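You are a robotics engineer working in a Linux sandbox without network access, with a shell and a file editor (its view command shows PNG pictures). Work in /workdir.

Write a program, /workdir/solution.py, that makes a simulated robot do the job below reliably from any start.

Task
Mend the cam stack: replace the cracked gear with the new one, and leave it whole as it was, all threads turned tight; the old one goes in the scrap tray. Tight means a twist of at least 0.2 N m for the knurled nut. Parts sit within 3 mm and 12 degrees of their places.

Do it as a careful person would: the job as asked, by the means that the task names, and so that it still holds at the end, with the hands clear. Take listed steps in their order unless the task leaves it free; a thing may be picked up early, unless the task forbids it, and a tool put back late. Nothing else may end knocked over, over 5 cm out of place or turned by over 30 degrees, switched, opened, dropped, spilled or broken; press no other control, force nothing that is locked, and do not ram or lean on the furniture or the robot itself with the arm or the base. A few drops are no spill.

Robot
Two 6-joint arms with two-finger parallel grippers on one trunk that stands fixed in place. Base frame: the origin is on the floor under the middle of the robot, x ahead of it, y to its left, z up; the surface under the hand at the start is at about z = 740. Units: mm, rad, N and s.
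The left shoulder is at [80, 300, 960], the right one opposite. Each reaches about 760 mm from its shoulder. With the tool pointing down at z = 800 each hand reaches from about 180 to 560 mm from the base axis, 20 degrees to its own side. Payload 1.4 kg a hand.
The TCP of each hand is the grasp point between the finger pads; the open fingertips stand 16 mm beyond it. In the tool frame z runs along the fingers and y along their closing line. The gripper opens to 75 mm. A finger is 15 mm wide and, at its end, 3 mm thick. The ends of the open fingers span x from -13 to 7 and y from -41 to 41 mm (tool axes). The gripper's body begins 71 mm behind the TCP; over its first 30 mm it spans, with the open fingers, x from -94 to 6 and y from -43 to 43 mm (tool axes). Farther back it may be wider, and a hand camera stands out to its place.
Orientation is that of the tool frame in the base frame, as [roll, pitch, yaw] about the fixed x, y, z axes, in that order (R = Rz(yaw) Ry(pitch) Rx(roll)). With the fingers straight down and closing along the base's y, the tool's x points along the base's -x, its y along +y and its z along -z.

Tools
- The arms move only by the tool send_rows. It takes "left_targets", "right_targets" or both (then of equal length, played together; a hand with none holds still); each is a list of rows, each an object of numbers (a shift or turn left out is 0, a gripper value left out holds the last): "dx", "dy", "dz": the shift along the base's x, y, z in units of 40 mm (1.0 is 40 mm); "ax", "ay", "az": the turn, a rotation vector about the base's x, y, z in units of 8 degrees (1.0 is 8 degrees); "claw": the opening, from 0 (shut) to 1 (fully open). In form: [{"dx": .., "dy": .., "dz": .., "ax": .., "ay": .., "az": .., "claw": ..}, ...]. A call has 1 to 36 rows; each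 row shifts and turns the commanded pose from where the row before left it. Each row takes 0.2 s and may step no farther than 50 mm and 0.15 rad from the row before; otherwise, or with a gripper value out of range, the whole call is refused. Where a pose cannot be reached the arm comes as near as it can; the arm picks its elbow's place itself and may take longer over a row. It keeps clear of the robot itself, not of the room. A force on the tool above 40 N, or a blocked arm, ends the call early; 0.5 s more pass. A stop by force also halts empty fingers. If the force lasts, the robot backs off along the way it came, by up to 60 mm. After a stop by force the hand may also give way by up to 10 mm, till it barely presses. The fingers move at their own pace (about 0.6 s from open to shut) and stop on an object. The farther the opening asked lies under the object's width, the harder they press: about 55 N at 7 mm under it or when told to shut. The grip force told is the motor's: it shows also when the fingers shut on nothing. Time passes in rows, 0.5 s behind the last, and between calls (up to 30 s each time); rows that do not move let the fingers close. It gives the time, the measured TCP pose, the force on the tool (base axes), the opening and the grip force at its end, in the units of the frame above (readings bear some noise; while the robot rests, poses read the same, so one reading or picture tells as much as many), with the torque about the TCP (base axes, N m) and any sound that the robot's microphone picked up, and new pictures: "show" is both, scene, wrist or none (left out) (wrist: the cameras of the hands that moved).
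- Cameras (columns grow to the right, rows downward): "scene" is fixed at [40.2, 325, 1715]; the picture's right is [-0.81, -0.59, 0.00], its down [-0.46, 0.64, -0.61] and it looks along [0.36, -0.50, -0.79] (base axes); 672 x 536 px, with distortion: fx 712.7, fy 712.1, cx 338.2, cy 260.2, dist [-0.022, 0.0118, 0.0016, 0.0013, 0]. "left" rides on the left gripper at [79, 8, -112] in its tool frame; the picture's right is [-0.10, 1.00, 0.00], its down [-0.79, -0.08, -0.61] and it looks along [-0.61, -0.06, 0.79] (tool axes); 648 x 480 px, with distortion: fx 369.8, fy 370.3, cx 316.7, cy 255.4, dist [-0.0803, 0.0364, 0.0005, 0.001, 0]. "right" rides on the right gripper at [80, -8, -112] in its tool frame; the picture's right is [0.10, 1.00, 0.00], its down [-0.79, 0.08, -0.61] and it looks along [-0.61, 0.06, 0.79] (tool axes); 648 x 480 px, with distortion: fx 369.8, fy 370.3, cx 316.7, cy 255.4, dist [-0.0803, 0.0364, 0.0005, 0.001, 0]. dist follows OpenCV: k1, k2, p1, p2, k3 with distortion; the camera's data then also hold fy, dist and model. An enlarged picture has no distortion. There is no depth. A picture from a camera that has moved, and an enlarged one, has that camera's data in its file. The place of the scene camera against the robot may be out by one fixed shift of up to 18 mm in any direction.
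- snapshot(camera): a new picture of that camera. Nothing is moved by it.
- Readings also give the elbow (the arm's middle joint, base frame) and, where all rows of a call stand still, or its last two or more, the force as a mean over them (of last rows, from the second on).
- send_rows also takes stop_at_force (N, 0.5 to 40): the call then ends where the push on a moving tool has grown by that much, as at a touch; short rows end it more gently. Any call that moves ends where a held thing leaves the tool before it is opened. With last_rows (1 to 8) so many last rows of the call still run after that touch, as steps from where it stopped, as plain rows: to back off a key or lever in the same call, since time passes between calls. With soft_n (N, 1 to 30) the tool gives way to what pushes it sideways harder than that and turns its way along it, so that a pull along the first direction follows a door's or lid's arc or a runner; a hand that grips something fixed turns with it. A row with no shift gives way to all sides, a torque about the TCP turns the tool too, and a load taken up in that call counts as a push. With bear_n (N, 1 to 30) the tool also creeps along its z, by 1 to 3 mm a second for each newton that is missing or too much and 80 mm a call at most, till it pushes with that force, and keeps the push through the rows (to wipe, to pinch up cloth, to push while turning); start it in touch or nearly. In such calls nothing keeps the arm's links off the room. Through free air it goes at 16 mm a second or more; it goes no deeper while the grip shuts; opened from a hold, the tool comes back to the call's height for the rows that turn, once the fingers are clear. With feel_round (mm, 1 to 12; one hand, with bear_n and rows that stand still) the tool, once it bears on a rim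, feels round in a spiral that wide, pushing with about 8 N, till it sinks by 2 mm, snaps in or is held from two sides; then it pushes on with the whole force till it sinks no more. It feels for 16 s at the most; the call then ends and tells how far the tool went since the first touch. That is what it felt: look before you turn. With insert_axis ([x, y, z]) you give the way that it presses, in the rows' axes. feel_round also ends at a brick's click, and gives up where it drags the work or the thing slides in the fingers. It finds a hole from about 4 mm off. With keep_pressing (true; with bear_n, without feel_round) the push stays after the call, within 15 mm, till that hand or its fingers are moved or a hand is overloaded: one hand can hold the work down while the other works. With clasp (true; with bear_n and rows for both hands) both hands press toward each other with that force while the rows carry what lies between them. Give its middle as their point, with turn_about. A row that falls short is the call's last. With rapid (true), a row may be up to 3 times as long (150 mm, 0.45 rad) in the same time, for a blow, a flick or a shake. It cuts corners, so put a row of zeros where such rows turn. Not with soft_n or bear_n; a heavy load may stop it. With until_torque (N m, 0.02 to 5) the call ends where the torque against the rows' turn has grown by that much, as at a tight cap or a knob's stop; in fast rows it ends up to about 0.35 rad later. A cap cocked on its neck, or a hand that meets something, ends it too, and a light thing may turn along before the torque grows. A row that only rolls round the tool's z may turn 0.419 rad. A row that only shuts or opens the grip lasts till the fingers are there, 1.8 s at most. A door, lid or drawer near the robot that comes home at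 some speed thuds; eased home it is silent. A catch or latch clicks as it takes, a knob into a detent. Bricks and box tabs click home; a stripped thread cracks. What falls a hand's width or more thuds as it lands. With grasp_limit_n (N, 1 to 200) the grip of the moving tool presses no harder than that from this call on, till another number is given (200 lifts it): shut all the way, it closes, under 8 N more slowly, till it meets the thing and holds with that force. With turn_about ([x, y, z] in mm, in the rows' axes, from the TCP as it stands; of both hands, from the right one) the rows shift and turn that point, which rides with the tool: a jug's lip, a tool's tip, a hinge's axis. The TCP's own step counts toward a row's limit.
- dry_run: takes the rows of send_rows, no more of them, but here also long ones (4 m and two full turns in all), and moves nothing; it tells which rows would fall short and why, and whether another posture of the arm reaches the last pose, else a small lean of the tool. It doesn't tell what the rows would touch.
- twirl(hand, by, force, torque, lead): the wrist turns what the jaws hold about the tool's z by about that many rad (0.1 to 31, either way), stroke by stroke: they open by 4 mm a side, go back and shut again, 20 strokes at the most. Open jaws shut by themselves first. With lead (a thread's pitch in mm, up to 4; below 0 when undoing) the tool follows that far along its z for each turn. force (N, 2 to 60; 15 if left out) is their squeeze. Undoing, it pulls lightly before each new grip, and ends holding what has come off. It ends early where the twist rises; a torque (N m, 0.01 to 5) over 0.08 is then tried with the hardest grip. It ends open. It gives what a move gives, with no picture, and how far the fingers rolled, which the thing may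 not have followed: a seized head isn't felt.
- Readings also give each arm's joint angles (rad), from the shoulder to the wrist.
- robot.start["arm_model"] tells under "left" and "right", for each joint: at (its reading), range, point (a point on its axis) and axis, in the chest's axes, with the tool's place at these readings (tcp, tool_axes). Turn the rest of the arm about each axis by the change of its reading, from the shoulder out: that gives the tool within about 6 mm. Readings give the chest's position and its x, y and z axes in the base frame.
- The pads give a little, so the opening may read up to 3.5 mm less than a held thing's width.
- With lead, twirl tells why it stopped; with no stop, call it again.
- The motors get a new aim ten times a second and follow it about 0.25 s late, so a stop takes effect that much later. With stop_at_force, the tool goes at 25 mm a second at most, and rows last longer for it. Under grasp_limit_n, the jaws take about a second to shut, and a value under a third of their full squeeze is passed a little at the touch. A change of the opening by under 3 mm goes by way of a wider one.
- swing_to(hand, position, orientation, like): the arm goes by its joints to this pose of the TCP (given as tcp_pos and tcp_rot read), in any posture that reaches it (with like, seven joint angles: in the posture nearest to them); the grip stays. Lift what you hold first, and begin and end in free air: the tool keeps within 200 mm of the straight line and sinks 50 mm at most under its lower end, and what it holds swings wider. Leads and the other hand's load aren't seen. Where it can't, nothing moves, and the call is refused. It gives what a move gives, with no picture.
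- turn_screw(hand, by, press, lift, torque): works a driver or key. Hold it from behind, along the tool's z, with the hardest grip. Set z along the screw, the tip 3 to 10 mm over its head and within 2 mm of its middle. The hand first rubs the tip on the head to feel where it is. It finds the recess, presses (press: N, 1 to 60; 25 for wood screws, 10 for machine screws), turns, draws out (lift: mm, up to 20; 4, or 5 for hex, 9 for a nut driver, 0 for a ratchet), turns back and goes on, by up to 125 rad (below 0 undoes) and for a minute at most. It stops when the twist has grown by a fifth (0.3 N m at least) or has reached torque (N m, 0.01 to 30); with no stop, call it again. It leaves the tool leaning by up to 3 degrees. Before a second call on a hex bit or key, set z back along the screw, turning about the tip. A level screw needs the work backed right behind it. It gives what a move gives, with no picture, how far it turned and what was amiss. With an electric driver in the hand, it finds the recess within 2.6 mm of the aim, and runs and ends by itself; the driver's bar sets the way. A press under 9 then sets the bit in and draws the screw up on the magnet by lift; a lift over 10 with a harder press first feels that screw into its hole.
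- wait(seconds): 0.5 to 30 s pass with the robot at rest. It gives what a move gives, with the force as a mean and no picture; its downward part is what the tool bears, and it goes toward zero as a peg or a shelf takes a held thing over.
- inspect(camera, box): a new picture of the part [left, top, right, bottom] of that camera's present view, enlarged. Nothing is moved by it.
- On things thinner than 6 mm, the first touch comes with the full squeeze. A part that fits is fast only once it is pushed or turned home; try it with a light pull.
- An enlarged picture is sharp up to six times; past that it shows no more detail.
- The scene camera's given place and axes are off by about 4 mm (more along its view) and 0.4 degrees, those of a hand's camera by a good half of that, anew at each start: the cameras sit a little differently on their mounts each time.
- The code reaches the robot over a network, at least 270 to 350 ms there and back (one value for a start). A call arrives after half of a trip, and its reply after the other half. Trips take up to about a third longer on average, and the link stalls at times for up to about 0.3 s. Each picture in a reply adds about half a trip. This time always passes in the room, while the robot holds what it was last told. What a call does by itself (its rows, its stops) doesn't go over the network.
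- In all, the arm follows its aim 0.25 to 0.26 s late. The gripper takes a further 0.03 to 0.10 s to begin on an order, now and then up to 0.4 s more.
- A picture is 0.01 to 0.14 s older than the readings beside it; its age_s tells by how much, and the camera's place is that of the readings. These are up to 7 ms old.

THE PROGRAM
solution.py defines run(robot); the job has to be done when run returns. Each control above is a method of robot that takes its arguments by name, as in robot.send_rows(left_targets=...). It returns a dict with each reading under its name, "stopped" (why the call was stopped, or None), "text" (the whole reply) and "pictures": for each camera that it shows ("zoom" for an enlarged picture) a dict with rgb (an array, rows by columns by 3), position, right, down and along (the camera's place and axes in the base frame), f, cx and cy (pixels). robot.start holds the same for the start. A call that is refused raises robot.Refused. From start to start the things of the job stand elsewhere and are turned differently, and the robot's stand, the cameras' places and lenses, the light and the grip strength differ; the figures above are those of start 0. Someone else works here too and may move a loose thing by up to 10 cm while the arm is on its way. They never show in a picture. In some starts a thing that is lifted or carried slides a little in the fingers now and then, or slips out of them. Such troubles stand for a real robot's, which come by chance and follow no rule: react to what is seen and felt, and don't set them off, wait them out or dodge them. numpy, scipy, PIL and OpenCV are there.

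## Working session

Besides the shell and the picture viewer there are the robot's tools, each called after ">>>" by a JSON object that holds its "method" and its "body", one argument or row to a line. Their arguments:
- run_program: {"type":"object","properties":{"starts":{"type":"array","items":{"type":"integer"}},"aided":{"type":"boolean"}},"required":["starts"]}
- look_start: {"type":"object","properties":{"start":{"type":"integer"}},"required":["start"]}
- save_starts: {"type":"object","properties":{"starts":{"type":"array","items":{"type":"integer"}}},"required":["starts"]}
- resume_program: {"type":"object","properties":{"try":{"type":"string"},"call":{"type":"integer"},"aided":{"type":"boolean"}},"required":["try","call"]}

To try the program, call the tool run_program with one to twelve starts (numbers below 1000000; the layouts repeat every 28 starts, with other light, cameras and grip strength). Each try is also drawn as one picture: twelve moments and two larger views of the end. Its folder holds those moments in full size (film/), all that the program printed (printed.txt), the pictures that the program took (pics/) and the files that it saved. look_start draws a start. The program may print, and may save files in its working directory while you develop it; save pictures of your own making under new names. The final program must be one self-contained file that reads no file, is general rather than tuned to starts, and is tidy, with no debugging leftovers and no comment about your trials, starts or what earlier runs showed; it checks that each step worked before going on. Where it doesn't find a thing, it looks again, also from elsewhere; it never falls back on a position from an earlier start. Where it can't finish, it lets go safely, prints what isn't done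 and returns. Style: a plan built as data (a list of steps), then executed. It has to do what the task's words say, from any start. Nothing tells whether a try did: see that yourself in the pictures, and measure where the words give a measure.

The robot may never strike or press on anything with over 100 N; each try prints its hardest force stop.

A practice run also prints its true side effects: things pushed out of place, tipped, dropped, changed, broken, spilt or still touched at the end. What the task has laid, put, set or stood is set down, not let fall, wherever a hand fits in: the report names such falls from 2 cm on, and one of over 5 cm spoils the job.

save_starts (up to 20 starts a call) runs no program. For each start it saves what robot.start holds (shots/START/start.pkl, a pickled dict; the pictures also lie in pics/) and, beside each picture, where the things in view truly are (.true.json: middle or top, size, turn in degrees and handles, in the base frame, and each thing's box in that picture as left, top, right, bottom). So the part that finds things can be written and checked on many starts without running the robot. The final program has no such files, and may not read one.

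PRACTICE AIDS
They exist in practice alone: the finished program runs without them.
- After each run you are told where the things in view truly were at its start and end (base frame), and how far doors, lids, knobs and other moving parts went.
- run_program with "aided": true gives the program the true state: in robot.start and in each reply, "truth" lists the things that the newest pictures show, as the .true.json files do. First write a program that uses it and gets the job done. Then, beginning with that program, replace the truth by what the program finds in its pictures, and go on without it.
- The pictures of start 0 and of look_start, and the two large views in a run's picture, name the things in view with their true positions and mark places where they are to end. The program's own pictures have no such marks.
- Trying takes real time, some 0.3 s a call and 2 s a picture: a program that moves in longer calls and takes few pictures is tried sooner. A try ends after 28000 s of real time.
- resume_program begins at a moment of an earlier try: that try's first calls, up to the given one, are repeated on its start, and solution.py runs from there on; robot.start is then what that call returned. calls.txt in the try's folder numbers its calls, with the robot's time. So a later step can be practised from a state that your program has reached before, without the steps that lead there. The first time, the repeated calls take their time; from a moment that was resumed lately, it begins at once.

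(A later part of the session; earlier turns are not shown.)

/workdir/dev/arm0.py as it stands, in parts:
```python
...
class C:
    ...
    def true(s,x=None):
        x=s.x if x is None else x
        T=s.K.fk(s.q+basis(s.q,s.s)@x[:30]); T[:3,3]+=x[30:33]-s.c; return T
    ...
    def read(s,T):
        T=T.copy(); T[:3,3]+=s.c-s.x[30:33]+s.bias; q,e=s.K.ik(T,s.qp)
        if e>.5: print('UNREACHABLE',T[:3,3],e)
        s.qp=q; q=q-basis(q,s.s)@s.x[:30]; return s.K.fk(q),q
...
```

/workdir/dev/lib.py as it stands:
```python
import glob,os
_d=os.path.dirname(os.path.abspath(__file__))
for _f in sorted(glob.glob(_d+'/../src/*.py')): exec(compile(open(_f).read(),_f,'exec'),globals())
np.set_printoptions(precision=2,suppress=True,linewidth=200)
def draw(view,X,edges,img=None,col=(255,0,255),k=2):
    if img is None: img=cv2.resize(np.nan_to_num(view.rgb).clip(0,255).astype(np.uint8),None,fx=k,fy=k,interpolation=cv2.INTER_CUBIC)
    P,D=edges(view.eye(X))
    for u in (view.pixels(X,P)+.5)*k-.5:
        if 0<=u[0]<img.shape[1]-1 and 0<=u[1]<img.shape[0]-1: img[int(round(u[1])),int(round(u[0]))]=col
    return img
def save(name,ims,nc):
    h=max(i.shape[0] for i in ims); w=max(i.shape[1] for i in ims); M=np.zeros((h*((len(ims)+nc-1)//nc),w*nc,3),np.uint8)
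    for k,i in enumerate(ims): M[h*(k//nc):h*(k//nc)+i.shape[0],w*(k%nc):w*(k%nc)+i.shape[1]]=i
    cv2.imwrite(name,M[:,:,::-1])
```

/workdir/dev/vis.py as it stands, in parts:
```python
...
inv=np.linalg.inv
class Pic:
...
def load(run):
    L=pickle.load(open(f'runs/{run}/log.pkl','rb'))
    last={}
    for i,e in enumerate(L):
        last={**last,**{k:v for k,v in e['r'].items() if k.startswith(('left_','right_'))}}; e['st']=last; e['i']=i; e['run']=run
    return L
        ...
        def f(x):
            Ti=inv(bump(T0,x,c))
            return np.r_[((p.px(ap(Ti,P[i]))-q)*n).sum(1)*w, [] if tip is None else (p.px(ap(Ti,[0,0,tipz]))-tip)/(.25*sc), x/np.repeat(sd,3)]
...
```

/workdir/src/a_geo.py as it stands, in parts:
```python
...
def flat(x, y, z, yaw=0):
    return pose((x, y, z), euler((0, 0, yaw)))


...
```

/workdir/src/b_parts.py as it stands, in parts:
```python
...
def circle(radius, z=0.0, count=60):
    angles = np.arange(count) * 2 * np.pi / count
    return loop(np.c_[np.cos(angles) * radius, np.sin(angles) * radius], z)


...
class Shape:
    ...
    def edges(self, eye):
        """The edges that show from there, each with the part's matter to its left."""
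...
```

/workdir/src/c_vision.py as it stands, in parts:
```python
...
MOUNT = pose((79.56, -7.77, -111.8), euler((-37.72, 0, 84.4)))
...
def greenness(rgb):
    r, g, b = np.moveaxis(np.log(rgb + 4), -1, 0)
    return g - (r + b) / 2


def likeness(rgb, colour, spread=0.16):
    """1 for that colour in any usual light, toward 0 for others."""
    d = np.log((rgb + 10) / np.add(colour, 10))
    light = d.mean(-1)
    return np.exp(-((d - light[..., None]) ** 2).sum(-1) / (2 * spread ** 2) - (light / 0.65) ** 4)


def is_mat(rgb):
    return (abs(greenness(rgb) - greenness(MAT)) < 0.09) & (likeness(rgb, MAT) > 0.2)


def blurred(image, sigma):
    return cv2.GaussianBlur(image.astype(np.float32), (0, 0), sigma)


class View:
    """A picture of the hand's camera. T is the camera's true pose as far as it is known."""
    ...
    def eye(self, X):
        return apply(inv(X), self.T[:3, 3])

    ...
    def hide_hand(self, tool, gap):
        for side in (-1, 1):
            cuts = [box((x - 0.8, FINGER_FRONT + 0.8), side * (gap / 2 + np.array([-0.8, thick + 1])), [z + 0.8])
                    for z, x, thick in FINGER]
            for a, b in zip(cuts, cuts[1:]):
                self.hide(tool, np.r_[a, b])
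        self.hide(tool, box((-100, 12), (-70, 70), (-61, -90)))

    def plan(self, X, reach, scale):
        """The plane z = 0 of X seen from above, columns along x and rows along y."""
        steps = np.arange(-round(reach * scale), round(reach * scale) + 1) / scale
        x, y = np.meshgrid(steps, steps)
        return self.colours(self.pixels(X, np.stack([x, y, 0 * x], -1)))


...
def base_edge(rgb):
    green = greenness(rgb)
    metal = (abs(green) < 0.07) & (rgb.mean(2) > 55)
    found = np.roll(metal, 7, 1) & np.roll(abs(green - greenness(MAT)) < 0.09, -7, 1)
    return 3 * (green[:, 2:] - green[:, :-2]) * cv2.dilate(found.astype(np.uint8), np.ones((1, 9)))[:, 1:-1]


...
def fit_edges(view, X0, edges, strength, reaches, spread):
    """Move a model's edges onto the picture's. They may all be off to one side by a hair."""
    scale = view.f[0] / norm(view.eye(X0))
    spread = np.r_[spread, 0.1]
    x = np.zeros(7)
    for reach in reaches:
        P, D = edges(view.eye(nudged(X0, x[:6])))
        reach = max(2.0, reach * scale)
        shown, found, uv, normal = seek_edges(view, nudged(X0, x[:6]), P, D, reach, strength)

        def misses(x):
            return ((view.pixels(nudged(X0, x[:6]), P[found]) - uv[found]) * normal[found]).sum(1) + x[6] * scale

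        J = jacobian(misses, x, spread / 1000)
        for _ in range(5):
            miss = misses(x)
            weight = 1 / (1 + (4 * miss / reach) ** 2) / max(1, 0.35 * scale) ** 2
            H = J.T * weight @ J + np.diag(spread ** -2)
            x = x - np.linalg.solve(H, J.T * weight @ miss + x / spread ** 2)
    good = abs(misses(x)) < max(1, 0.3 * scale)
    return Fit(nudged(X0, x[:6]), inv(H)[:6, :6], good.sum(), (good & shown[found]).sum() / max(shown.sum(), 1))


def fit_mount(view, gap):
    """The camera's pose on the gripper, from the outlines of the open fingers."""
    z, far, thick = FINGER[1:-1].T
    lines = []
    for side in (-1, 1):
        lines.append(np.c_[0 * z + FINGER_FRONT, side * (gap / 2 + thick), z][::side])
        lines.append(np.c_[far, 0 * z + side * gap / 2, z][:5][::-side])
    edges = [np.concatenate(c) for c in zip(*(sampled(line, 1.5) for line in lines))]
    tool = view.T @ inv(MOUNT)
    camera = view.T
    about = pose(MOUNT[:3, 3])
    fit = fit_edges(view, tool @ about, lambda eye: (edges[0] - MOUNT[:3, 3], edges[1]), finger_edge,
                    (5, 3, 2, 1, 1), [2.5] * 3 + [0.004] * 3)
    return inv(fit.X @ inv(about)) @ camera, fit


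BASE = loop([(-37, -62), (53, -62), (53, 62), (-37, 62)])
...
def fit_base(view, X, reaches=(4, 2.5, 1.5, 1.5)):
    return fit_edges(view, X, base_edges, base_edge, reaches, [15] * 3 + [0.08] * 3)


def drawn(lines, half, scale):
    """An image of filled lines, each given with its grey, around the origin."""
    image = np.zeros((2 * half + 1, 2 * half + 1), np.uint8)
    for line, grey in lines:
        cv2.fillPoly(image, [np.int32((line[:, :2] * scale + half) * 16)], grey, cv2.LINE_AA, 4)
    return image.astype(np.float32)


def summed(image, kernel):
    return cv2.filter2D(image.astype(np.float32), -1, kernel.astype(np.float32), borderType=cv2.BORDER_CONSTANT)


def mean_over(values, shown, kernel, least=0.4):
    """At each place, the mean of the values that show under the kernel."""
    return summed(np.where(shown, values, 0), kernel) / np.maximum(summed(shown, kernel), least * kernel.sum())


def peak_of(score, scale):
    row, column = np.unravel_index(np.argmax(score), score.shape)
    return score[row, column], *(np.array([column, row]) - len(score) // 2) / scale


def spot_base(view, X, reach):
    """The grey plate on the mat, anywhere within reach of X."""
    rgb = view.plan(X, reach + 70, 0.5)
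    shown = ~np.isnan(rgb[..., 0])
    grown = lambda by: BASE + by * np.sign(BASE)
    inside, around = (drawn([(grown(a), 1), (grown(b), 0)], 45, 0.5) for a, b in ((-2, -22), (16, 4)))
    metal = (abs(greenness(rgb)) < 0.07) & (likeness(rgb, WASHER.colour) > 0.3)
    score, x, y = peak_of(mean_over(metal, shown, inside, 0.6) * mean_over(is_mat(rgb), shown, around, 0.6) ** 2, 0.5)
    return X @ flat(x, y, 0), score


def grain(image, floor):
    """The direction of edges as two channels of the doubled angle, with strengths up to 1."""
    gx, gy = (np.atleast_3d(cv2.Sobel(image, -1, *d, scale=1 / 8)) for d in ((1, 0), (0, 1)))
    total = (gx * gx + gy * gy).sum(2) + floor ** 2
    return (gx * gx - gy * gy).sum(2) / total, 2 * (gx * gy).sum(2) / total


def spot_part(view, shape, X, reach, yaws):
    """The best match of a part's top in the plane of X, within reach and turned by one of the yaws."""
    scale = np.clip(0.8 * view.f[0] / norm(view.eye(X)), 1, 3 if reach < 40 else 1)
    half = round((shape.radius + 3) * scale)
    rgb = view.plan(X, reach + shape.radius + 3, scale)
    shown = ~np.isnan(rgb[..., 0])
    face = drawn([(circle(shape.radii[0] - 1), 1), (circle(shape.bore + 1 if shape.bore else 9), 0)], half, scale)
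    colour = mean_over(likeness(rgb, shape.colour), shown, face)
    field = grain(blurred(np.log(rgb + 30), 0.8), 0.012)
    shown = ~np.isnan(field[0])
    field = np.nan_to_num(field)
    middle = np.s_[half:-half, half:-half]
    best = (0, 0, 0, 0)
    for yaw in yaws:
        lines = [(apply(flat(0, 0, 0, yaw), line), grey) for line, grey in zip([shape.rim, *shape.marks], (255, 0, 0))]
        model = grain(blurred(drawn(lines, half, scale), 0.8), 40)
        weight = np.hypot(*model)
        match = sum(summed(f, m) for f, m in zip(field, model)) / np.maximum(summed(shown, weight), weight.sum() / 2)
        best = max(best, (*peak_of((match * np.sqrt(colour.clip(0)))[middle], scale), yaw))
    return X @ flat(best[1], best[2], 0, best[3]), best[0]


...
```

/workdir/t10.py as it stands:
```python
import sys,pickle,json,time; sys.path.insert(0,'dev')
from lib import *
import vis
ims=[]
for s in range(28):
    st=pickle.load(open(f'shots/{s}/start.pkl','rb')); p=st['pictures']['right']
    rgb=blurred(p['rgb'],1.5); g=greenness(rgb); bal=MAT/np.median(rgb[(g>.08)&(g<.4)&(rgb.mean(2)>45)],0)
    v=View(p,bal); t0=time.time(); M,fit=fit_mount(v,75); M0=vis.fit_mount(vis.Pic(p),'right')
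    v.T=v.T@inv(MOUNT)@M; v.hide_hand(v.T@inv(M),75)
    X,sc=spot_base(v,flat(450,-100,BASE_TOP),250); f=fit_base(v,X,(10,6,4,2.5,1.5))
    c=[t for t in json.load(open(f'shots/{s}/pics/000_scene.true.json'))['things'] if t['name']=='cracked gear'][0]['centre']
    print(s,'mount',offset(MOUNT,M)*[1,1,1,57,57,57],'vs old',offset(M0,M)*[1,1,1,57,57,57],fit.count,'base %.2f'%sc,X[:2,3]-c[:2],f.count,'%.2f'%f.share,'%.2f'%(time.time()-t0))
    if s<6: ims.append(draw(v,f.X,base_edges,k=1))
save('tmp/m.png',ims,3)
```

```bash
cd /workdir; python3 - <<'E'
s=open('src/c_vision.py').read()
s=s.replace("""    scale = view.f[0] / norm(view.eye(X0))
    spread = np.r_[spread, 0.1]""","""    eye = view.eye(X0)
    scale = view.f[0] / norm(edges(eye)[0] - eye, axis=1).mean()
    spread = np.r_[spread, 0.1]""")
open('src/c_vision.py','w').write(s)
E
python3 t10.py
```

```text
0 mount [ 3.02 -1.91 -0.97  0.04  0.07 -0.01] vs old [ 4.11 -1.66  4.54  0.16 -0.01  0.19] 6 base 0.43 [ 4. 22.] 98 0.71 0.12
1 mount [-2.74 -5.95 -2.77  0.12 -0.06  0.  ] vs old [ 0.22 -4.58 -4.27  0.1  -0.21 -0.08] 7 base 0.70 [-12.   4.] 133 0.81 0.10
2 mount [-0.14 -6.04 -5.23  0.1   0.02  0.03] vs old [ 0.14 -5.84 -3.3   0.13 -0.12 -0.14] 11 base 0.53 [-18.  -4.] 147 0.74 0.09
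3 mount [ 1.8  -1.22 -0.58  0.03  0.04 -0.  ] vs old [ 3.25  0.19  2.67 -0.03 -0.23  0.45] 0 base 0.51 [-6. 22.] 137 0.73 0.10
4 mount [-3.13 -3.8  -0.76  0.1  -0.06 -0.  ] vs old [-2.48 -1.56 -0.19 -0.11 -0.26  0.04] 6 base 0.46 [  2. -16.] 143 0.72 0.09
5 mount [ 1.09 -5.09 -4.24  0.07  0.03  0.04] vs old [-0.22 -4.78 -6.79  0.01  0.01  0.06] 18 base 0.41 [-38. -12.] 117 0.68 0.10
6 mount [-0.44 -7.88 -4.04  0.15  0.    0.  ] vs old [ 0.38 -5.75 -4.67 -0.03 -0.23  0.13] 11 base 0.55 [-4.  8.] 137 0.69 0.10
7 mount [ 2.   -0.17 -0.46  0.    0.04 -0.01] vs old [ 4.04 -2.37  3.32 -0.05 -0.01  0.15] 5 base 0.52 [14. 24.] 142 0.72 0.10
8 mount [-2.44 -4.13 -1.26  0.08 -0.04  0.  ] vs old [-3.9  -1.83  0.33  0.15 -0.2   0.26] 6 base 0.55 [-2. 14.] 144 0.73 0.10
9 mount [-4.16 -2.28 -1.04  0.04 -0.08  0.03] vs old [-3.79 -2.06  0.07 -0.06 -0.39  0.02] 6 base 0.52 [-8. 10.] 139 0.70 0.09
10 mount [-4.41 -3.21 -1.46  0.05 -0.09  0.01] vs old [-3.09 -1.67 -2.13 -0.21 -0.21  0.16] 6 base 0.55 [ 6. -2.] 121 0.74 0.10
11 mount [-0.56 -5.73 -2.63  0.09 -0.02 -0.01] vs old [ 0.38 -4.27 -7.97 -0.22 -0.16 -0.11] 11 base 0.54 [-10.   6.] 147 0.74 0.10
12 mount [-0.39 -5.76 -6.8   0.09  0.03  0.03] vs old [ 0.52 -4.88 -5.64  0.02 -0.32  0.04] 9 base 0.46 [14. -6.] 98 0.71 0.09
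13 mount [-0.91 -6.23 -5.24  0.1  -0.    0.02] vs old [ 0.2  -5.61 -4.74  0.02 -0.11  0.01] 15 base 0.46 [-34. -10.] 145 0.73 0.09
14 mount [-2.02 -0.85 -0.43  0.01 -0.04  0.02] vs old [-4.59  0.07 -3.77 -0.05 -0.13  0.13] 7 base 0.49 [-2. -6.] 137 0.69 0.10
15 mount [-0.44 -5.1  -3.19  0.1   0.    0.02] vs old [ 0.17 -4.78 -3.91  0.15 -0.17  0.24] 9 base 0.40 [-38.   2.] 106 0.71 0.09
16 mount [ 0.11 -3.64 -1.66  0.06  0.01  0.01] vs old [ 0.46 -4.99 -5.68  0.01 -0.38  0.06] 8 base 0.46 [-30. -18.] 141 0.71 0.10
17 mount [ 1.66 -4.19 -2.92  0.08  0.05  0.01] vs old [ 0.38 -1.95 -8.01 -0.01 -0.23 -0.05] 8 base 0.40 [-10.  -2.] 119 0.74 0.10
18 mount [ 0.55 -5.42 -3.48  0.1   0.02 -0.  ] vs old [ 0.04 -6.86 -3.14 -0.04 -0.05  0.16] 9 base 0.07 [250. -40.] 26 0.14 0.10
19 mount [-4.36 -2.92 -1.31  0.05 -0.08  0.02] vs old [-3.16  0.58 -4.84 -0.38 -0.63  0.01] 6 base 0.49 [-24.  -6.] 143 0.72 0.10
20 mount [ 0.09 -5.26 -2.45  0.09  0.   -0.  ] vs old [-0.04 -5.85 -4.    0.15 -0.12  0.08] 9 base 0.47 [-24.  18.] 138 0.70 0.10
21 mount [-0.6  -6.41 -2.92  0.11 -0.01 -0.  ] vs old [ 0.28 -4.46 -8.01  0.05 -0.13  0.03] 11 base 0.50 [-30.   0.] 141 0.71 0.10
22 mount [ 0.73 -5.22 -2.82  0.1   0.02  0.  ] vs old [-0.27 -2.81 -8.67  0.06 -0.01  0.1 ] 7 base 0.44 [-22.  -8.] 116 0.70 0.10
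23 mount [-3.01 -2.71 -1.22  0.05 -0.05  0.02] vs old [-3.12 -1.61 -0.66 -0.13 -0.43  0.09] 7 base 0.48 [-24. -16.] 143 0.72 0.10
24 mount [-2.05 -2.51 -0.7   0.03 -0.05 -0.01] vs old [-3.53 -1.04 -4.52 -0.25 -0.37  0.03] 6 base 0.54 [-6.  8.] 134 0.68 0.10
25 mount [ 0.72 -5.71 -3.47  0.1   0.02 -0.01] vs old [ 0.52 -7.43 -1.72 -0.05 -0.19  0.04] 9 base 0.51 [-14.  18.] 118 0.67 0.09
26 mount [-4.01  1.36  0.38 -0.01 -0.06  0.06] vs old [-4.77 -0.66 -0.94 -0.05 -0.32  0.22] 8 base 0.50 [-2. 20.] 145 0.73 0.10
27 mount [ 1.02 -5.95 -3.19  0.11  0.03  0.01] vs old [ 0.16 -5.61 -5.76 -0.13 -0.14 -0.01] 13 base 0.54 [-8.  6.] 149 0.75 0.10
```

```bash
cd /workdir; sed -i 's/side \* (gap \/ 2 + thick), z\]\[::side\])/side * (gap \/ 2 + thick), z][::-side])/; s/z\]\[:5\]\[::-side\])/z][:5][::side])/' src/c_vision.py; sed -i 's/if s<6:/if s in (0,5,18,15,17,3):/' t10.py; python3 t10.py
```

```text
0 mount [-0.78 -0.15 -5.18  0.01 -0.01 -0.1 ] vs old [ 0.31  0.1   0.32  0.13 -0.09  0.1 ] 136 base 0.45 [ 6. 18.] 103 0.70 0.11
1 mount [-2.65 -1.4   1.55 -0.    0.03  0.1 ] vs old [ 0.31 -0.04  0.05 -0.03 -0.12  0.02] 126 base 0.73 [-4.  6.] 132 0.85 0.10
2 mount [-0.26 -0.24 -1.74 -0.    0.12  0.15] vs old [ 0.03 -0.04  0.2   0.02 -0.01 -0.02] 134 base 0.54 [-10.  -2.] 150 0.76 0.10
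3 mount [-0.52 -1.38 -3.22  0.07 -0.04 -0.23] vs old [ 0.95  0.01  0.01  0.01 -0.31  0.23] 137 base 0.54 [-8. 18.] 140 0.71 0.11
4 mount [-0.28 -2.34 -0.71  0.11  0.07  0.03] vs old [ 0.38 -0.1  -0.14 -0.1  -0.13  0.07] 136 base 0.49 [  4. -12.] 112 0.68 0.10
5 mount [ 1.29 -0.36  2.56  0.03  0.04 -0.01] vs old [-0.02 -0.05 -0.   -0.03  0.01  0.  ] 137 base 0.42 [-32. -10.] 115 0.71 0.11
6 mount [-0.26 -2.19  0.5   0.11  0.05 -0.02] vs old [ 0.53 -0.05 -0.14 -0.07 -0.18  0.1 ] 139 base 0.56 [4. 8.] 148 0.75 0.11
7 mount [-1.81  2.13 -3.59  0.05 -0.02 -0.09] vs old [ 0.24 -0.08  0.18  0.   -0.07  0.07] 135 base 0.54 [16. 20.] 137 0.69 0.11
8 mount [ 1.87 -2.21 -1.47  0.02  0.03 -0.15] vs old [ 0.39  0.11  0.14  0.09 -0.12  0.11] 137 base 0.56 [ 0. 20.] 146 0.74 0.11
9 mount [ 0.16 -0.33 -1.08  0.07  0.13  0.1 ] vs old [ 0.53 -0.1   0.06 -0.04 -0.18  0.09] 140 base 0.54 [-6. 16.] 138 0.70 0.11
10 mount [-0.93 -1.72  0.47  0.11 -0.01 -0.08] vs old [ 0.38 -0.17 -0.21 -0.15 -0.13  0.08] 128 base 0.61 [6. 2.] 128 0.80 0.11
11 mount [-0.81 -1.65  4.99  0.11  0.09  0.09] vs old [ 0.13 -0.14 -0.37 -0.21 -0.05 -0.02] 118 base 0.54 [-4.  8.] 145 0.73 0.12
12 mount [-0.21 -0.92 -1.22  0.04  0.12  0.1 ] vs old [ 0.66 -0.03 -0.07 -0.02 -0.23  0.11] 136 base 0.49 [20. -4.] 92 0.69 0.10
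13 mount [-0.95 -0.69 -0.48  0.04  0.06  0.04] vs old [ 0.15 -0.06  0.01 -0.03 -0.05  0.03] 140 base 0.46 [-26. -10.] 140 0.71 0.10
14 mount [ 2.69 -0.95  3.24  0.01  0.05 -0.09] vs old [ 0.12 -0.02 -0.1  -0.04 -0.04  0.02] 138 base 0.48 [-2.  0.] 142 0.72 0.11
15 mount [-0.06 -0.27  0.77 -0.    0.   -0.11] vs old [ 0.52  0.06  0.06  0.05 -0.17  0.11] 134 base 0.41 [-30.   4.] 109 0.73 0.11
16 mount [ 0.52  1.33  3.92 -0.    0.09  0.07] vs old [ 0.83 -0.02 -0.09 -0.05 -0.3   0.12] 134 base 0.57 [200. -76.] 72 0.67 0.11
17 mount [ 1.7  -2.23  4.86  0.03  0.15  0.12] vs old [ 0.38  0.02 -0.22 -0.05 -0.13  0.07] 137 base 0.37 [ 260. -134.] 81 0.65 0.11
18 mount [ 0.76  1.33 -0.4   0.07  0.   -0.11] vs old [ 0.22 -0.1  -0.07 -0.07 -0.07  0.05] 133 base 0.05 [212. -36.] 8 0.07 0.11
19 mount [-0.04 -3.76  2.92  0.14  0.15  0.18] vs old [ 1.12 -0.23 -0.56 -0.29 -0.4   0.17] 126 base 0.48 [-26.  -2.] 140 0.71 0.12
20 mount [ 0.39  0.63  1.55 -0.04  0.04 -0.03] vs old [ 0.25  0.04  0.01  0.01 -0.08  0.06] 138 base 0.49 [-14.  20.] 130 0.69 0.11
21 mount [-0.61 -1.95  4.9   0.01  0.03  0.01] vs old [ 0.25  0.01 -0.2  -0.04 -0.09  0.05] 139 base 0.49 [-24.   2.] 144 0.73 0.12
22 mount [ 1.15 -2.37  5.43 -0.06 -0.01 -0.04] vs old [ 0.14  0.05 -0.43 -0.1  -0.04  0.06] 132 base 0.44 [-16.  -6.] 111 0.69 0.12
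23 mount [ 0.85 -1.23 -0.73  0.06  0.12  0.04] vs old [ 0.74 -0.12 -0.15 -0.12 -0.26  0.11] 135 base 0.48 [-22. -12.] 138 0.70 0.11
24 mount [ 2.05 -1.64  3.49  0.11  0.12  0.05] vs old [ 0.54 -0.14 -0.32 -0.17 -0.2   0.08] 135 base 0.52 [-6. 14.] 135 0.68 0.11
25 mount [ 0.6   1.56 -1.74  0.07  0.07  0.01] vs old [ 0.39 -0.16 -0.   -0.08 -0.14  0.06] 135 base 0.52 [-6. 20.] 118 0.67 0.11
26 mount [ 1.34  1.98  1.15 -0.03  0.07 -0.04] vs old [ 0.58 -0.03 -0.14 -0.07 -0.2   0.12] 130 base 0.52 [-2. 28.] 138 0.70 0.11
27 mount [ 1.11 -0.53  2.4   0.1   0.08  0.03] vs old [ 0.23 -0.17 -0.18 -0.14 -0.09  0.01] 136 base 0.54 [-2.  6.] 146 0.74 0.11
```

View /workdir/tmp/m.png

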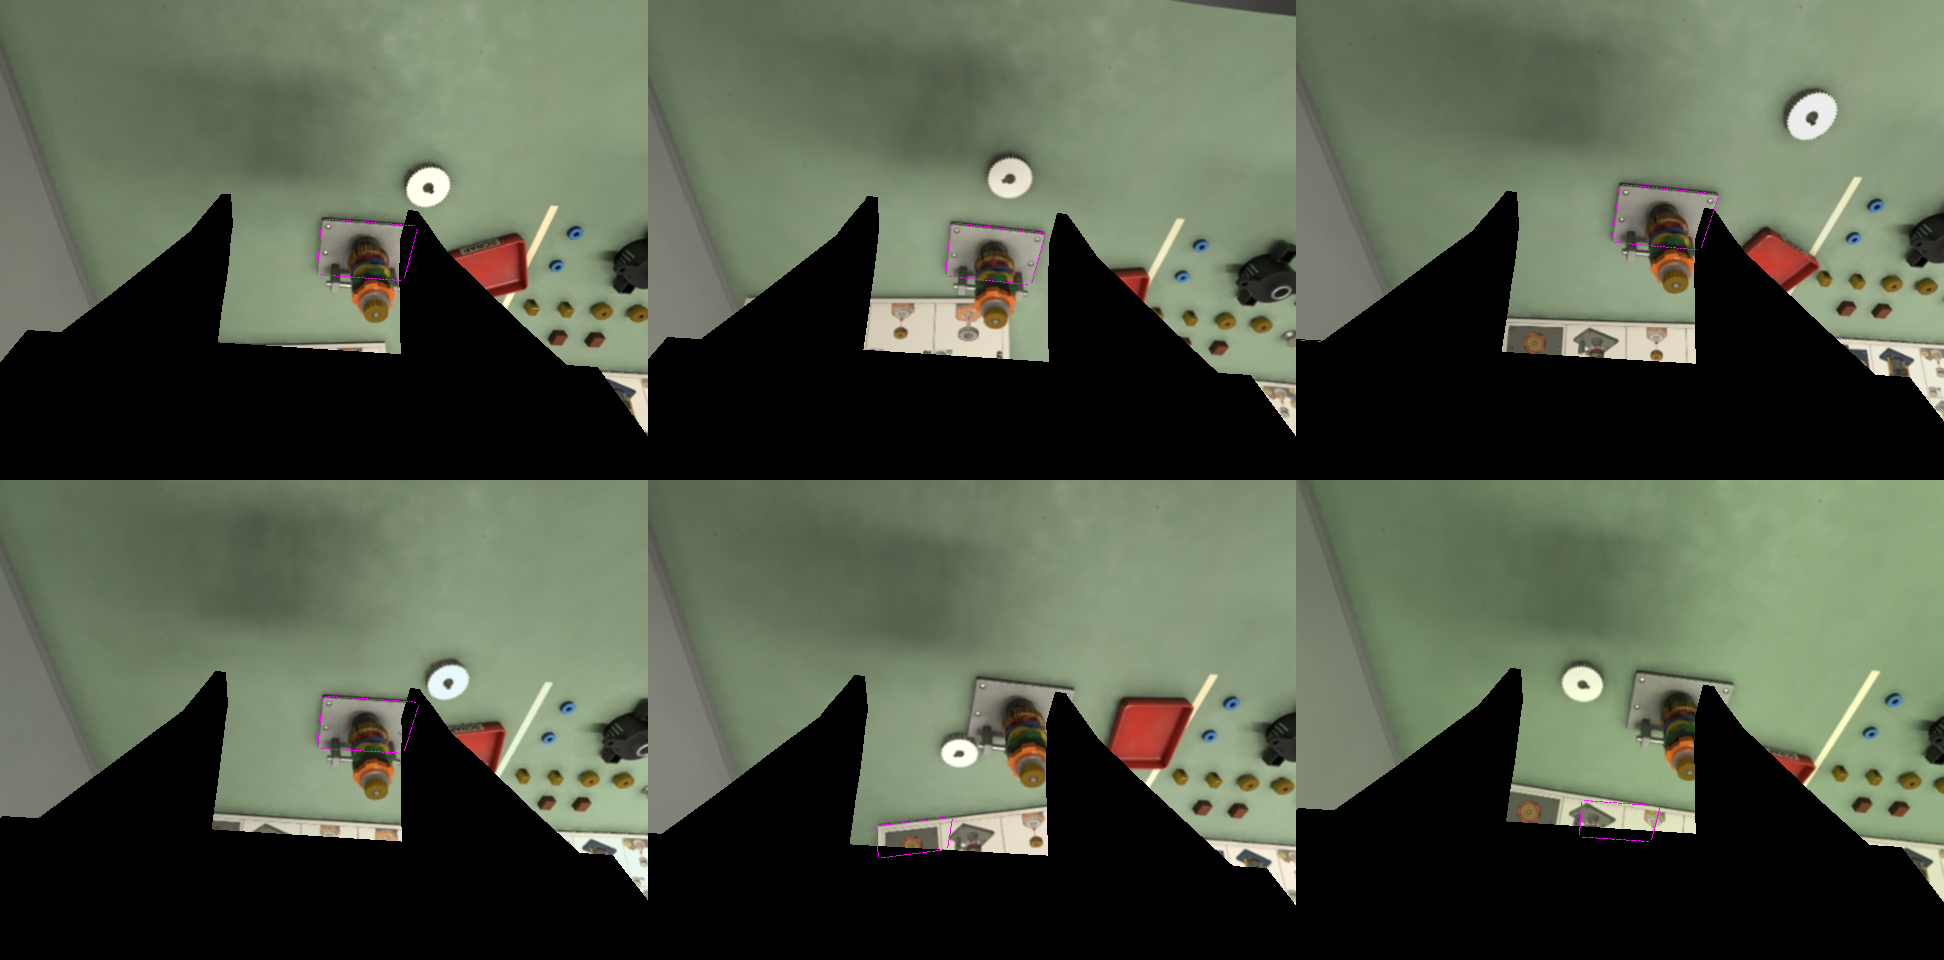

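```bash
cd /workdir; cat > t11.py <<'E'
import sys,pickle,json,time; sys.path.insert(0,'dev')
from lib import *
ims=[]
def ch(c): l=np.log(c+4); return np.array([l[1]-(l[0]+l[2])/2,l[0]-l[2]])
for s in range(28):
    st=pickle.load(open(f'shots/{s}/start.pkl','rb')); p=st['pictures']['right']
    rgb=blurred(p['rgb'],1.); g=greenness(rgb); m=(g>.08)&(g<.4)&(rgb.mean(2)>45); mat=np.median(rgb[m],0)
    b=[t for t in json.load(open(f'shots/{s}/pics/000_right.true.json'))['things'] if t['name']=='cracked gear'][0]['box']
    cx=(b[0]+b[2])//2
    near=rgb[b[1]-45:b[1]-30,cx-50:cx+10].reshape(-1,3); pl=rgb[b[1]-14:b[1]-4,cx-35:cx-10].reshape(-1,3)
    fing=rgb[300:340,170:200].reshape(-1,3); wall=rgb[300:340,2:20].reshape(-1,3)
    print(s,'mat',mat,ch(mat),'pct',np.percentile(g[m],[2,50,98]),'near',ch(np.median(near,0)),'plate',np.median(pl,0),ch(np.median(pl,0)),'finger',np.median(fing,0),ch(np.median(fing,0)))
    if s in (18,4,10,16,2,15): ims.append(p['rgb'])
save('tmp/m.png',ims,3)
E
python3 t11.py
```

```text
0 mat [108.62 122.22 102.8 ] [0.14 0.05] pct [0.12 0.14 0.16] near [0.14 0.05] plate [119.56 116.79 111.63] [0.01 0.07] finger [36.67 36.46 32.51] [0.05 0.11]
1 mat [115.97 131.27 105.85] [0.16 0.09] pct [0.12 0.16 0.18] near [0.17 0.08] plate [130.04 126.75 116.09] [0.03 0.11] finger [37.35 38.11 32.37] [0.08 0.13]
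2 mat [164.32 180.81 147.73] [0.15 0.1 ] pct [0.12 0.15 0.16] near [0.14 0.1 ] plate [194.5  187.4  173.51] [0.02 0.11] finger [67.02 66.29 58.31] [0.06 0.13]
3 mat [123.68 132.95 109.96] [0.13 0.11] pct [0.11 0.13 0.14] near [0.12 0.11] plate [148.2  138.24 130.29] [-0.01  0.13] finger [42.15 40.08 35.39] [0.03 0.16]
4 mat [103.61 132.03 117.12] [ 0.18 -0.12] pct [0.12 0.17 0.19] near [ 0.17 -0.12] plate [116.99 128.49 130.12] [ 0.04 -0.1 ] finger [38.21 44.06 42.24] [ 0.08 -0.09]
5 mat [133.89 149.76 120.1 ] [0.16 0.11] pct [0.12 0.16 0.18] near [0.17 0.1 ] plate [145.11 141.39 128.77] [0.03 0.12] finger [50.5  48.89 42.54] [0.05 0.16]
6 mat [106.87 119.91  93.57] [0.18 0.13] pct [0.13 0.17 0.19] near [0.17 0.13] plate [130.95 126.81 112.57] [0.04 0.15] finger [38.97 36.86 30.34] [0.06 0.22]
7 mat [140.11 158.73 128.12] [0.16 0.09] pct [0.12 0.16 0.18] near [0.16 0.09] plate [174.17 171.82 158.48] [0.03 0.09] finger [51.96 50.15 43.23] [0.05 0.17]
8 mat [107.55 127.5  102.93] [0.19 0.04] pct [0.08 0.2  0.21] near [0.2  0.04] plate [127.   131.7  119.68] [0.06 0.06] finger [40.25 42.41 36.37] [0.09 0.09]
9 mat [128.88 144.75 118.38] [0.15 0.08] pct [0.13 0.15 0.17] near [0.14 0.08] plate [152.89 150.38 140.2 ] [0.03 0.08] finger [44.7  45.17 39.25] [0.07 0.12]
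10 mat [152.21 154.74 116.38] [0.15 0.26] pct [0.12 0.15 0.18] near [0.15 0.26] plate [169.48 152.11 128.87] [0.03 0.27] finger [61.88 55.36 44.5 ] [0.05 0.31]
11 mat [128.69 144.23 114.25] [0.17 0.12] pct [0.12 0.17 0.19] near [0.16 0.11] plate [155.18 151.95 137.74] [0.04 0.12] finger [46.44 44.59 37.16] [0.06 0.2 ]
12 mat [111.11 125.86  97.04] [0.19 0.13] pct [0.1  0.19 0.2 ] near [0.18 0.13] plate [124.51 121.98 106.62] [0.06 0.15] finger [37.86 39.3  31.57] [0.12 0.16]
13 mat [123.51 139.05 110.6 ] [0.17 0.11] pct [0.13 0.17 0.18] near [0.15 0.1 ] plate [146.56 142.79 130.45] [0.03 0.11] finger [43.19 43.11 36.56] [0.07 0.15]
14 mat [124.07 140.34 113.06] [0.16 0.09] pct [0.13 0.17 0.18] near [0.16 0.09] plate [143.73 141.78 129.76] [0.04 0.1 ] finger [44.17 44.2  38.09] [0.07 0.14]
15 mat [135.45 142.64 108.68] [0.16 0.21] pct [0.12 0.16 0.18] near [0.15 0.21] plate [152.6  141.44 122.28] [0.03 0.22] finger [45.86 43.54 35.14] [0.07 0.24]
16 mat [152.22 190.52 165.48] [ 0.18 -0.08] pct [0.09 0.18 0.21] near [ 0.18 -0.09] plate [180.63 199.08 194.44] [ 0.06 -0.07] finger [61.61 68.74 64.12] [ 0.08 -0.04]
17 mat [120.59 134.57 106.31] [0.17 0.12] pct [0.13 0.16 0.18] near [0.16 0.12] plate [129.66 125.64 112.52] [0.04 0.14] finger [47.81 46.38 39.34] [0.06 0.18]
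18 mat [122.32 134.37 107.44] [0.15 0.13] pct [0.09 0.21 0.22] near [0.21 0.14] plate [129.85 129.9  110.66] [0.08 0.15] finger [41.97 43.46 34.03] [0.13 0.19]
19 mat [122.75 136.51 109.76] [0.16 0.11] pct [0.13 0.16 0.17] near [0.15 0.11] plate [143.18 138.17 126.77] [0.02 0.12] finger [47.76 45.69 39.55] [0.05 0.17]
20 mat [119.5  139.3  113.61] [0.17 0.05] pct [0.12 0.17 0.19] near [0.14 0.09] plate [133.35 135.45 125.57] [0.04 0.06] finger [37.41 39.69 34.03] [0.1  0.09]
21 mat [129.35 140.65 113.15] [0.15 0.13] pct [0.12 0.15 0.17] near [0.14 0.12] plate [143.46 137.49 125.61] [0.02 0.13] finger [45.3  43.51 36.67] [0.06 0.19]
22 mat [139.36 150.12 115.94] [0.16 0.18] pct [0.11 0.16 0.19] near [0.16 0.17] plate [148.08 140.66 122.9 ] [0.04 0.18] finger [52.28 50.4  41.44] [0.07 0.21]
23 mat [146.08 162.61 130.59] [0.16 0.11] pct [0.13 0.16 0.17] near [0.15 0.1 ] plate [173.88 168.92 155.24] [0.03 0.11] finger [55.99 54.63 46.25] [0.07 0.18]
24 mat [116.52 124.95  95.69] [0.16 0.19] pct [0.13 0.16 0.18] near [0.15 0.19] plate [136.43 126.98 111.56] [0.03 0.19] finger [43.66 41.8  34.38] [0.07 0.22]
25 mat [128.37 144.45 114.45] [0.17 0.11] pct [0.12 0.17 0.19] near [0.16 0.1 ] plate [153.03 151.35 136.72] [0.04 0.11] finger [46.71 46.27 38.53] [0.08 0.18]
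26 mat [110.86 127.57 102.79] [0.17 0.07] pct [0.13 0.17 0.19] near [0.17 0.07] plate [136.61 136.34 126.04] [0.04 0.08] finger [37.53 39.33 33.26] [0.1  0.11]
27 mat [100.83 118.87  98.1 ] [0.17 0.03] pct [0.13 0.17 0.19] near [0.17 0.02] plate [108.96 110.91 104.28] [0.04 0.04] finger [36.31 37.53 33.06] [0.07 0.08]
```

View /workdir/tmp/m.png

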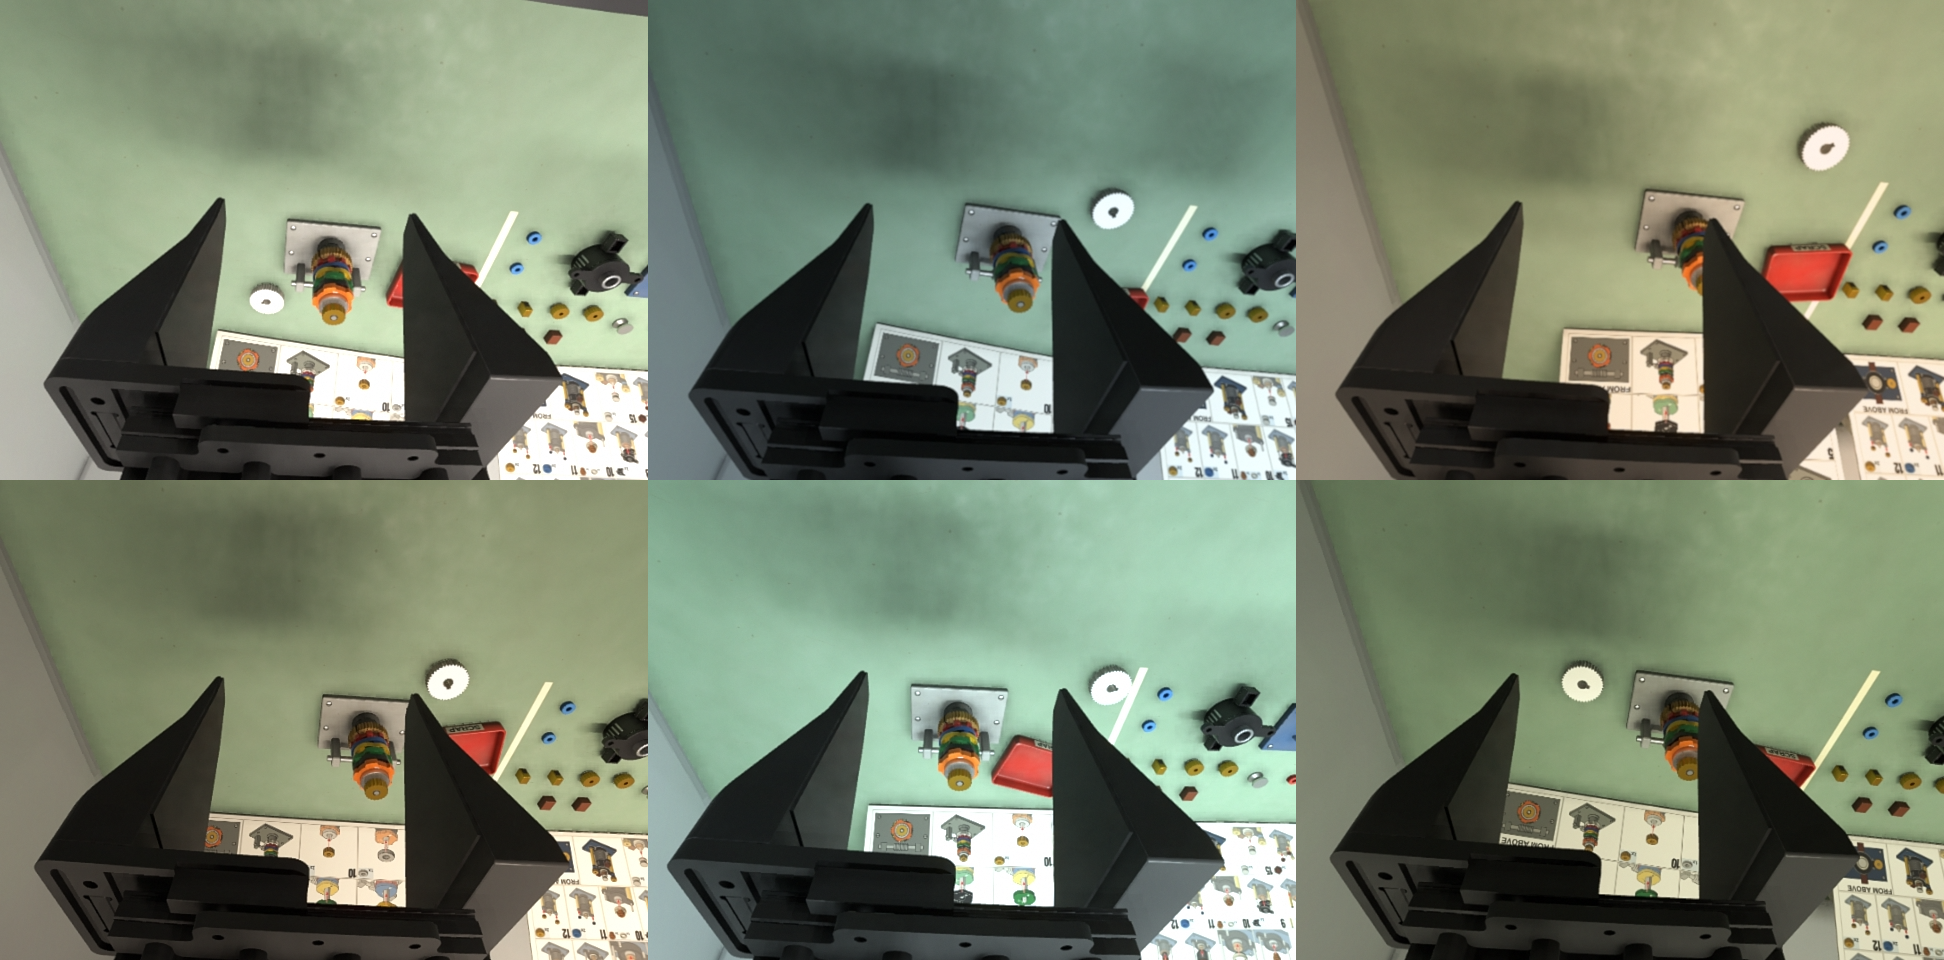

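```bash
cd /workdir; python3 - <<'E'
s=open('src/c_vision.py').read()
s=s.replace('''def blurred(image, sigma):
    return cv2.GaussianBlur(image.astype(np.float32), (0, 0), sigma)
''','''def is_metal(rgb):
    return (abs(greenness(rgb) - 0.03) < 0.065) & (likeness(rgb, WASHER.colour) > 0.1)


def blurred(image, sigma):
    return cv2.GaussianBlur(image.astype(np.float32), (0, 0), sigma)


def colour_balance(rgb):
    """The gains that give the mat, the largest green thing in view, its own colour."""
    rgb = blurred(rgb, 2)
    green = np.where(rgb.mean(2) > 60, greenness(rgb), 0)
    counts, bins = np.histogram(green, np.arange(0.07, 0.35, 0.01))
    return MAT / rgb[abs(green - bins[np.argmax(counts)] - 0.005) < 0.02].mean(0)
''')
s=s.replace('''    metal = (abs(green) < 0.07) & (rgb.mean(2) > 55)
    found = np.roll(metal, 7, 1) & np.roll(abs(green - greenness(MAT)) < 0.09, -7, 1)
''','''    found = np.roll(is_metal(rgb), 7, 1) & np.roll(abs(green - greenness(MAT)) < 0.065, -7, 1)
''')
s=s.replace("(abs(greenness(rgb) - greenness(MAT)) < 0.09) & (likeness(rgb, MAT) > 0.2)","(abs(greenness(rgb) - greenness(MAT)) < 0.065) & (likeness(rgb, MAT) > 0.1)")
a=s.index('def spot_base'); b=s.index('def grain')
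s=s[:a]+'''def spot_base(view, X, reach):
    """The grey plate on the mat with the many-coloured stack over it, anywhere within reach of X."""
    low, high = (view.plan(X @ flat(0, 0, z), reach + 70, 0.5) for z in (0, 70))
    inside, around = (drawn([(BASE + by * np.sign(BASE), grey) for by, grey in zip(band, (1, 0))], 45, 0.5)
                      for band in ((-2, -22), (16, 4)))
    score = mean_over(is_metal(low), shows(low), inside, 0.6) * mean_over(is_mat(low), shows(low), around, 0.6) ** 2
    score *= mean_over(~is_mat(high) & ~is_metal(high), shows(high), drawn([(circle(16), 1)], 9, 0.5))
    score, x, y = peak_of(score, 0.5)
    return X @ flat(x, y, 0), score


'''+s[b:]
s=s.replace('''def summed(''','''def shows(rgb):
    return ~np.isnan(rgb[..., 0])


def summed(''')
s=s.replace("    shown = ~np.isnan(rgb[..., 0])\n    face","    face").replace("mean_over(likeness(rgb, shape.colour), shown, face)","mean_over(likeness(rgb, shape.colour), shows(rgb), face)")
open('src/c_vision.py','w').write(s)
E
cat > t10.py <<'E'
import sys,pickle,json,time; sys.path.insert(0,'dev')
from lib import *
ims=[]
for s in range(28):
    st=pickle.load(open(f'shots/{s}/start.pkl','rb')); p=st['pictures']['right']
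    v=View(p,colour_balance(p['rgb'])); t0=time.time(); M,fit=fit_mount(v,75)
    v.T=v.T@inv(MOUNT)@M; v.hide_hand(v.T@inv(M),75)
    X,sc=spot_base(v,flat(450,-100,BASE_TOP),250); f=fit_base(v,X,(10,6,4,2.5,1.5))
    th=json.load(open(f'shots/{s}/pics/000_scene.true.json'))['things']
    c=[t for t in th if t['name']=='cracked gear'][0]['centre']; g=np.array([t for t in th if t['name']=='new gear'][0]['centre'])-c; gy=[t for t in th if t['name']=='new gear'][0]['yaw']
    tr=[t for t in th if t['name']=='scrap'][0]
    v.T=flat(0,0,BASE_TOP)@inv(f.X)@v.T
    G,gs=spot_part(v,NEW_GEAR,flat(0,0,756),240,range(0,360,30))
    print(s,c[:2],'base %.2f'%sc,X[:2,3]-c[:2],f.count,'%.2f'%f.share,'gear',g[:2],gy,G[:2,3]-g[:2],'%.2f'%gs,'tray',np.array(tr['top'][:2])-c[:2],tr['yaw'],'%.2f'%(time.time()-t0))
    if s%2==0 or s==17:
        im=np.nan_to_num(v.plan(flat(0,50,TABLE),300,.6)).clip(0,255).astype(np.uint8)
        for k in range(-300,301,100): cv2.line(im,(int((k+300)*.6),0),(int((k+300)*.6),360),(0,0,255)); cv2.line(im,(0,int((k+250)*.6)),(360,int((k+250)*.6)),(0,0,255))
        ims.append(im[::-1])
save('tmp/m.png',ims,5)
E
python3 t10.py
```

```text
0 [464.0, -130.0] base 0.44 [ 8. 18.] 100 0.68 gear [-96.  58.] 138.0 [1. 1.] 0.79 tray [ 24. 168.] -65.0 0.80
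1 [464.0, -130.0] base 0.20 [-12. -18.] 63 0.40 gear [  71. -124.] -25.0 [ 0. 23.] 0.82 tray [-37. 153.] -14.0 0.78
2 [464.0, -80.0] base 0.56 [-12.   0.] 147 0.74 gear [105. -84.] 24.0 [-1.  0.] 0.80 tray [ 50. 153.] -97.0 0.79
3 [464.0, -80.0] base 0.53 [-8. 18.] 146 0.74 gear [-113.    2.] 30.0 [ 2. -1.] 0.83 tray [ 56. 173.] 103.0 0.82
4 [464.0, -80.0] base 0.50 [  4. -14.] 110 0.67 gear [-62. 119.] 121.0 [2. 0.] 0.76 tray [113. 181.] -83.0 0.79
5 [464.0, -80.0] base 0.43 [-32. -12.] 116 0.72 gear [-148.  129.] 124.0 [2. 0.] 0.77 tray [ 68. 170.] -116.0 0.82
6 [464.0, -80.0] base 0.55 [4. 8.] 147 0.74 gear [-98.  88.] -87.0 [1. 0.] 0.84 tray [126.  84.] -63.0 0.80
7 [464.0, -80.0] base 0.53 [16. 20.] 138 0.70 gear [-121.   58.] -28.0 [1. 0.] 0.82 tray [147. 127.] -60.0 0.80
8 [464.0, -80.0] base 0.55 [ 0. 18.] 141 0.71 gear [-44. 209.] 112.0 [1. 0.] 0.75 tray [104. 161.] -98.0 0.79
9 [464.0, -80.0] base 0.54 [-6. 16.] 138 0.70 gear [-110.  -19.] -135.0 [1. 0.] 0.78 tray [ 73. 158.] 179.0 0.77
10 [464.0, -130.0] base 0.62 [6. 2.] 130 0.80 gear [-115.  128.] -137.0 [ 1. -2.] 0.75 tray [ 62. 177.] -82.0 0.79
11 [464.0, -80.0] base 0.54 [-4.  8.] 136 0.69 gear [-146.   50.] 38.0 [2. 0.] 0.83 tray [-51. 173.] 178.0 0.77
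12 [464.0, -80.0] base 0.47 [22. -4.] 95 0.71 gear [-146.   47.] -77.0 [1. 0.] 0.82 tray [-73. 181.] -24.0 0.76
13 [464.0, -80.0] base 0.48 [-26. -10.] 135 0.68 gear [-111.  172.] 90.0 [1. 1.] 0.84 tray [125.  82.] -65.0 0.76
14 [464.0, -80.0] base 0.49 [-4. -2.] 137 0.69 gear [-90.  51.] 50.0 [1. 0.] 0.79 tray [ 79. 118.] -124.0 0.76
15 [514.0, -180.0] base 0.42 [-28.   2.] 104 0.69 gear [-76.  90.] 112.0 [ 1. -4.] 0.74 tray [ 41. 147.] -78.0 0.76
16 [464.0, -80.0] base 0.47 [-24. -14.] 136 0.69 gear [-56. 190.] 171.0 [ 1. -1.] 0.63 tray [ 95. 123.] -107.0 0.78
17 [464.0, -80.0] base 0.37 [-6.  0.] 112 0.71 gear [ 77. -68.] 40.0 [ 0. -1.] 0.81 tray [ 15. 175.] -173.0 0.77
18 [464.0, -180.0] base 0.51 [-16.  10.] 123 0.79 gear [ -16. -125.] 161.0 [ 1. -1.] 0.80 tray [104. 157.] -97.0 0.76
19 [514.0, -180.0] base 0.52 [-26.  -2.] 142 0.72 gear [-77. 205.] -55.0 [ 1. -1.] 0.77 tray [ 69. 183.] -86.0 0.77
20 [464.0, -80.0] base 0.51 [-16.  20.] 133 0.71 gear [-32. 186.] -1.0 [ 1. -1.] 0.81 tray [-116.  -34.] -88.0 0.78
21 [464.0, -80.0] base 0.52 [-24.   2.] 142 0.72 gear [-15. 106.] -45.0 [ 217. -284.] 0.31 tray [106. 149.] -88.0 0.77
22 [464.0, -180.0] base 0.46 [-16.  -8.] 112 0.70 gear [135.  26.] 32.0 [ 3. -2.] 0.52 tray [ 38. 167.] 57.0 0.78
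23 [464.0, -80.0] base 0.51 [-22. -10.] 139 0.70 gear [-81. 153.] 137.0 [2. 0.] 0.80 tray [ 74. 157.] -101.0 0.84
24 [464.0, -80.0] base 0.54 [-6. 14.] 131 0.66 gear [-92. -15.] 99.0 [ 1. -1.] 0.83 tray [ 25. 167.] -100.0 0.79
25 [464.0, -80.0] base 0.51 [-6. 20.] 118 0.68 gear [-93. 181.] 43.0 [1. 0.] 0.80 tray [ 93. 116.] -60.0 0.82
26 [464.0, -80.0] base 0.52 [ 0. 28.] 133 0.67 gear [-153.  102.] 58.0 [ 1. -1.] 0.82 tray [ 45. 155.] -88.0 0.78
27 [464.0, -130.0] base 0.53 [-2.  6.] 148 0.75 gear [-47. 124.] 169.0 [1. 0.] 0.80 tray [139.  57.] 90.0 0.78
```

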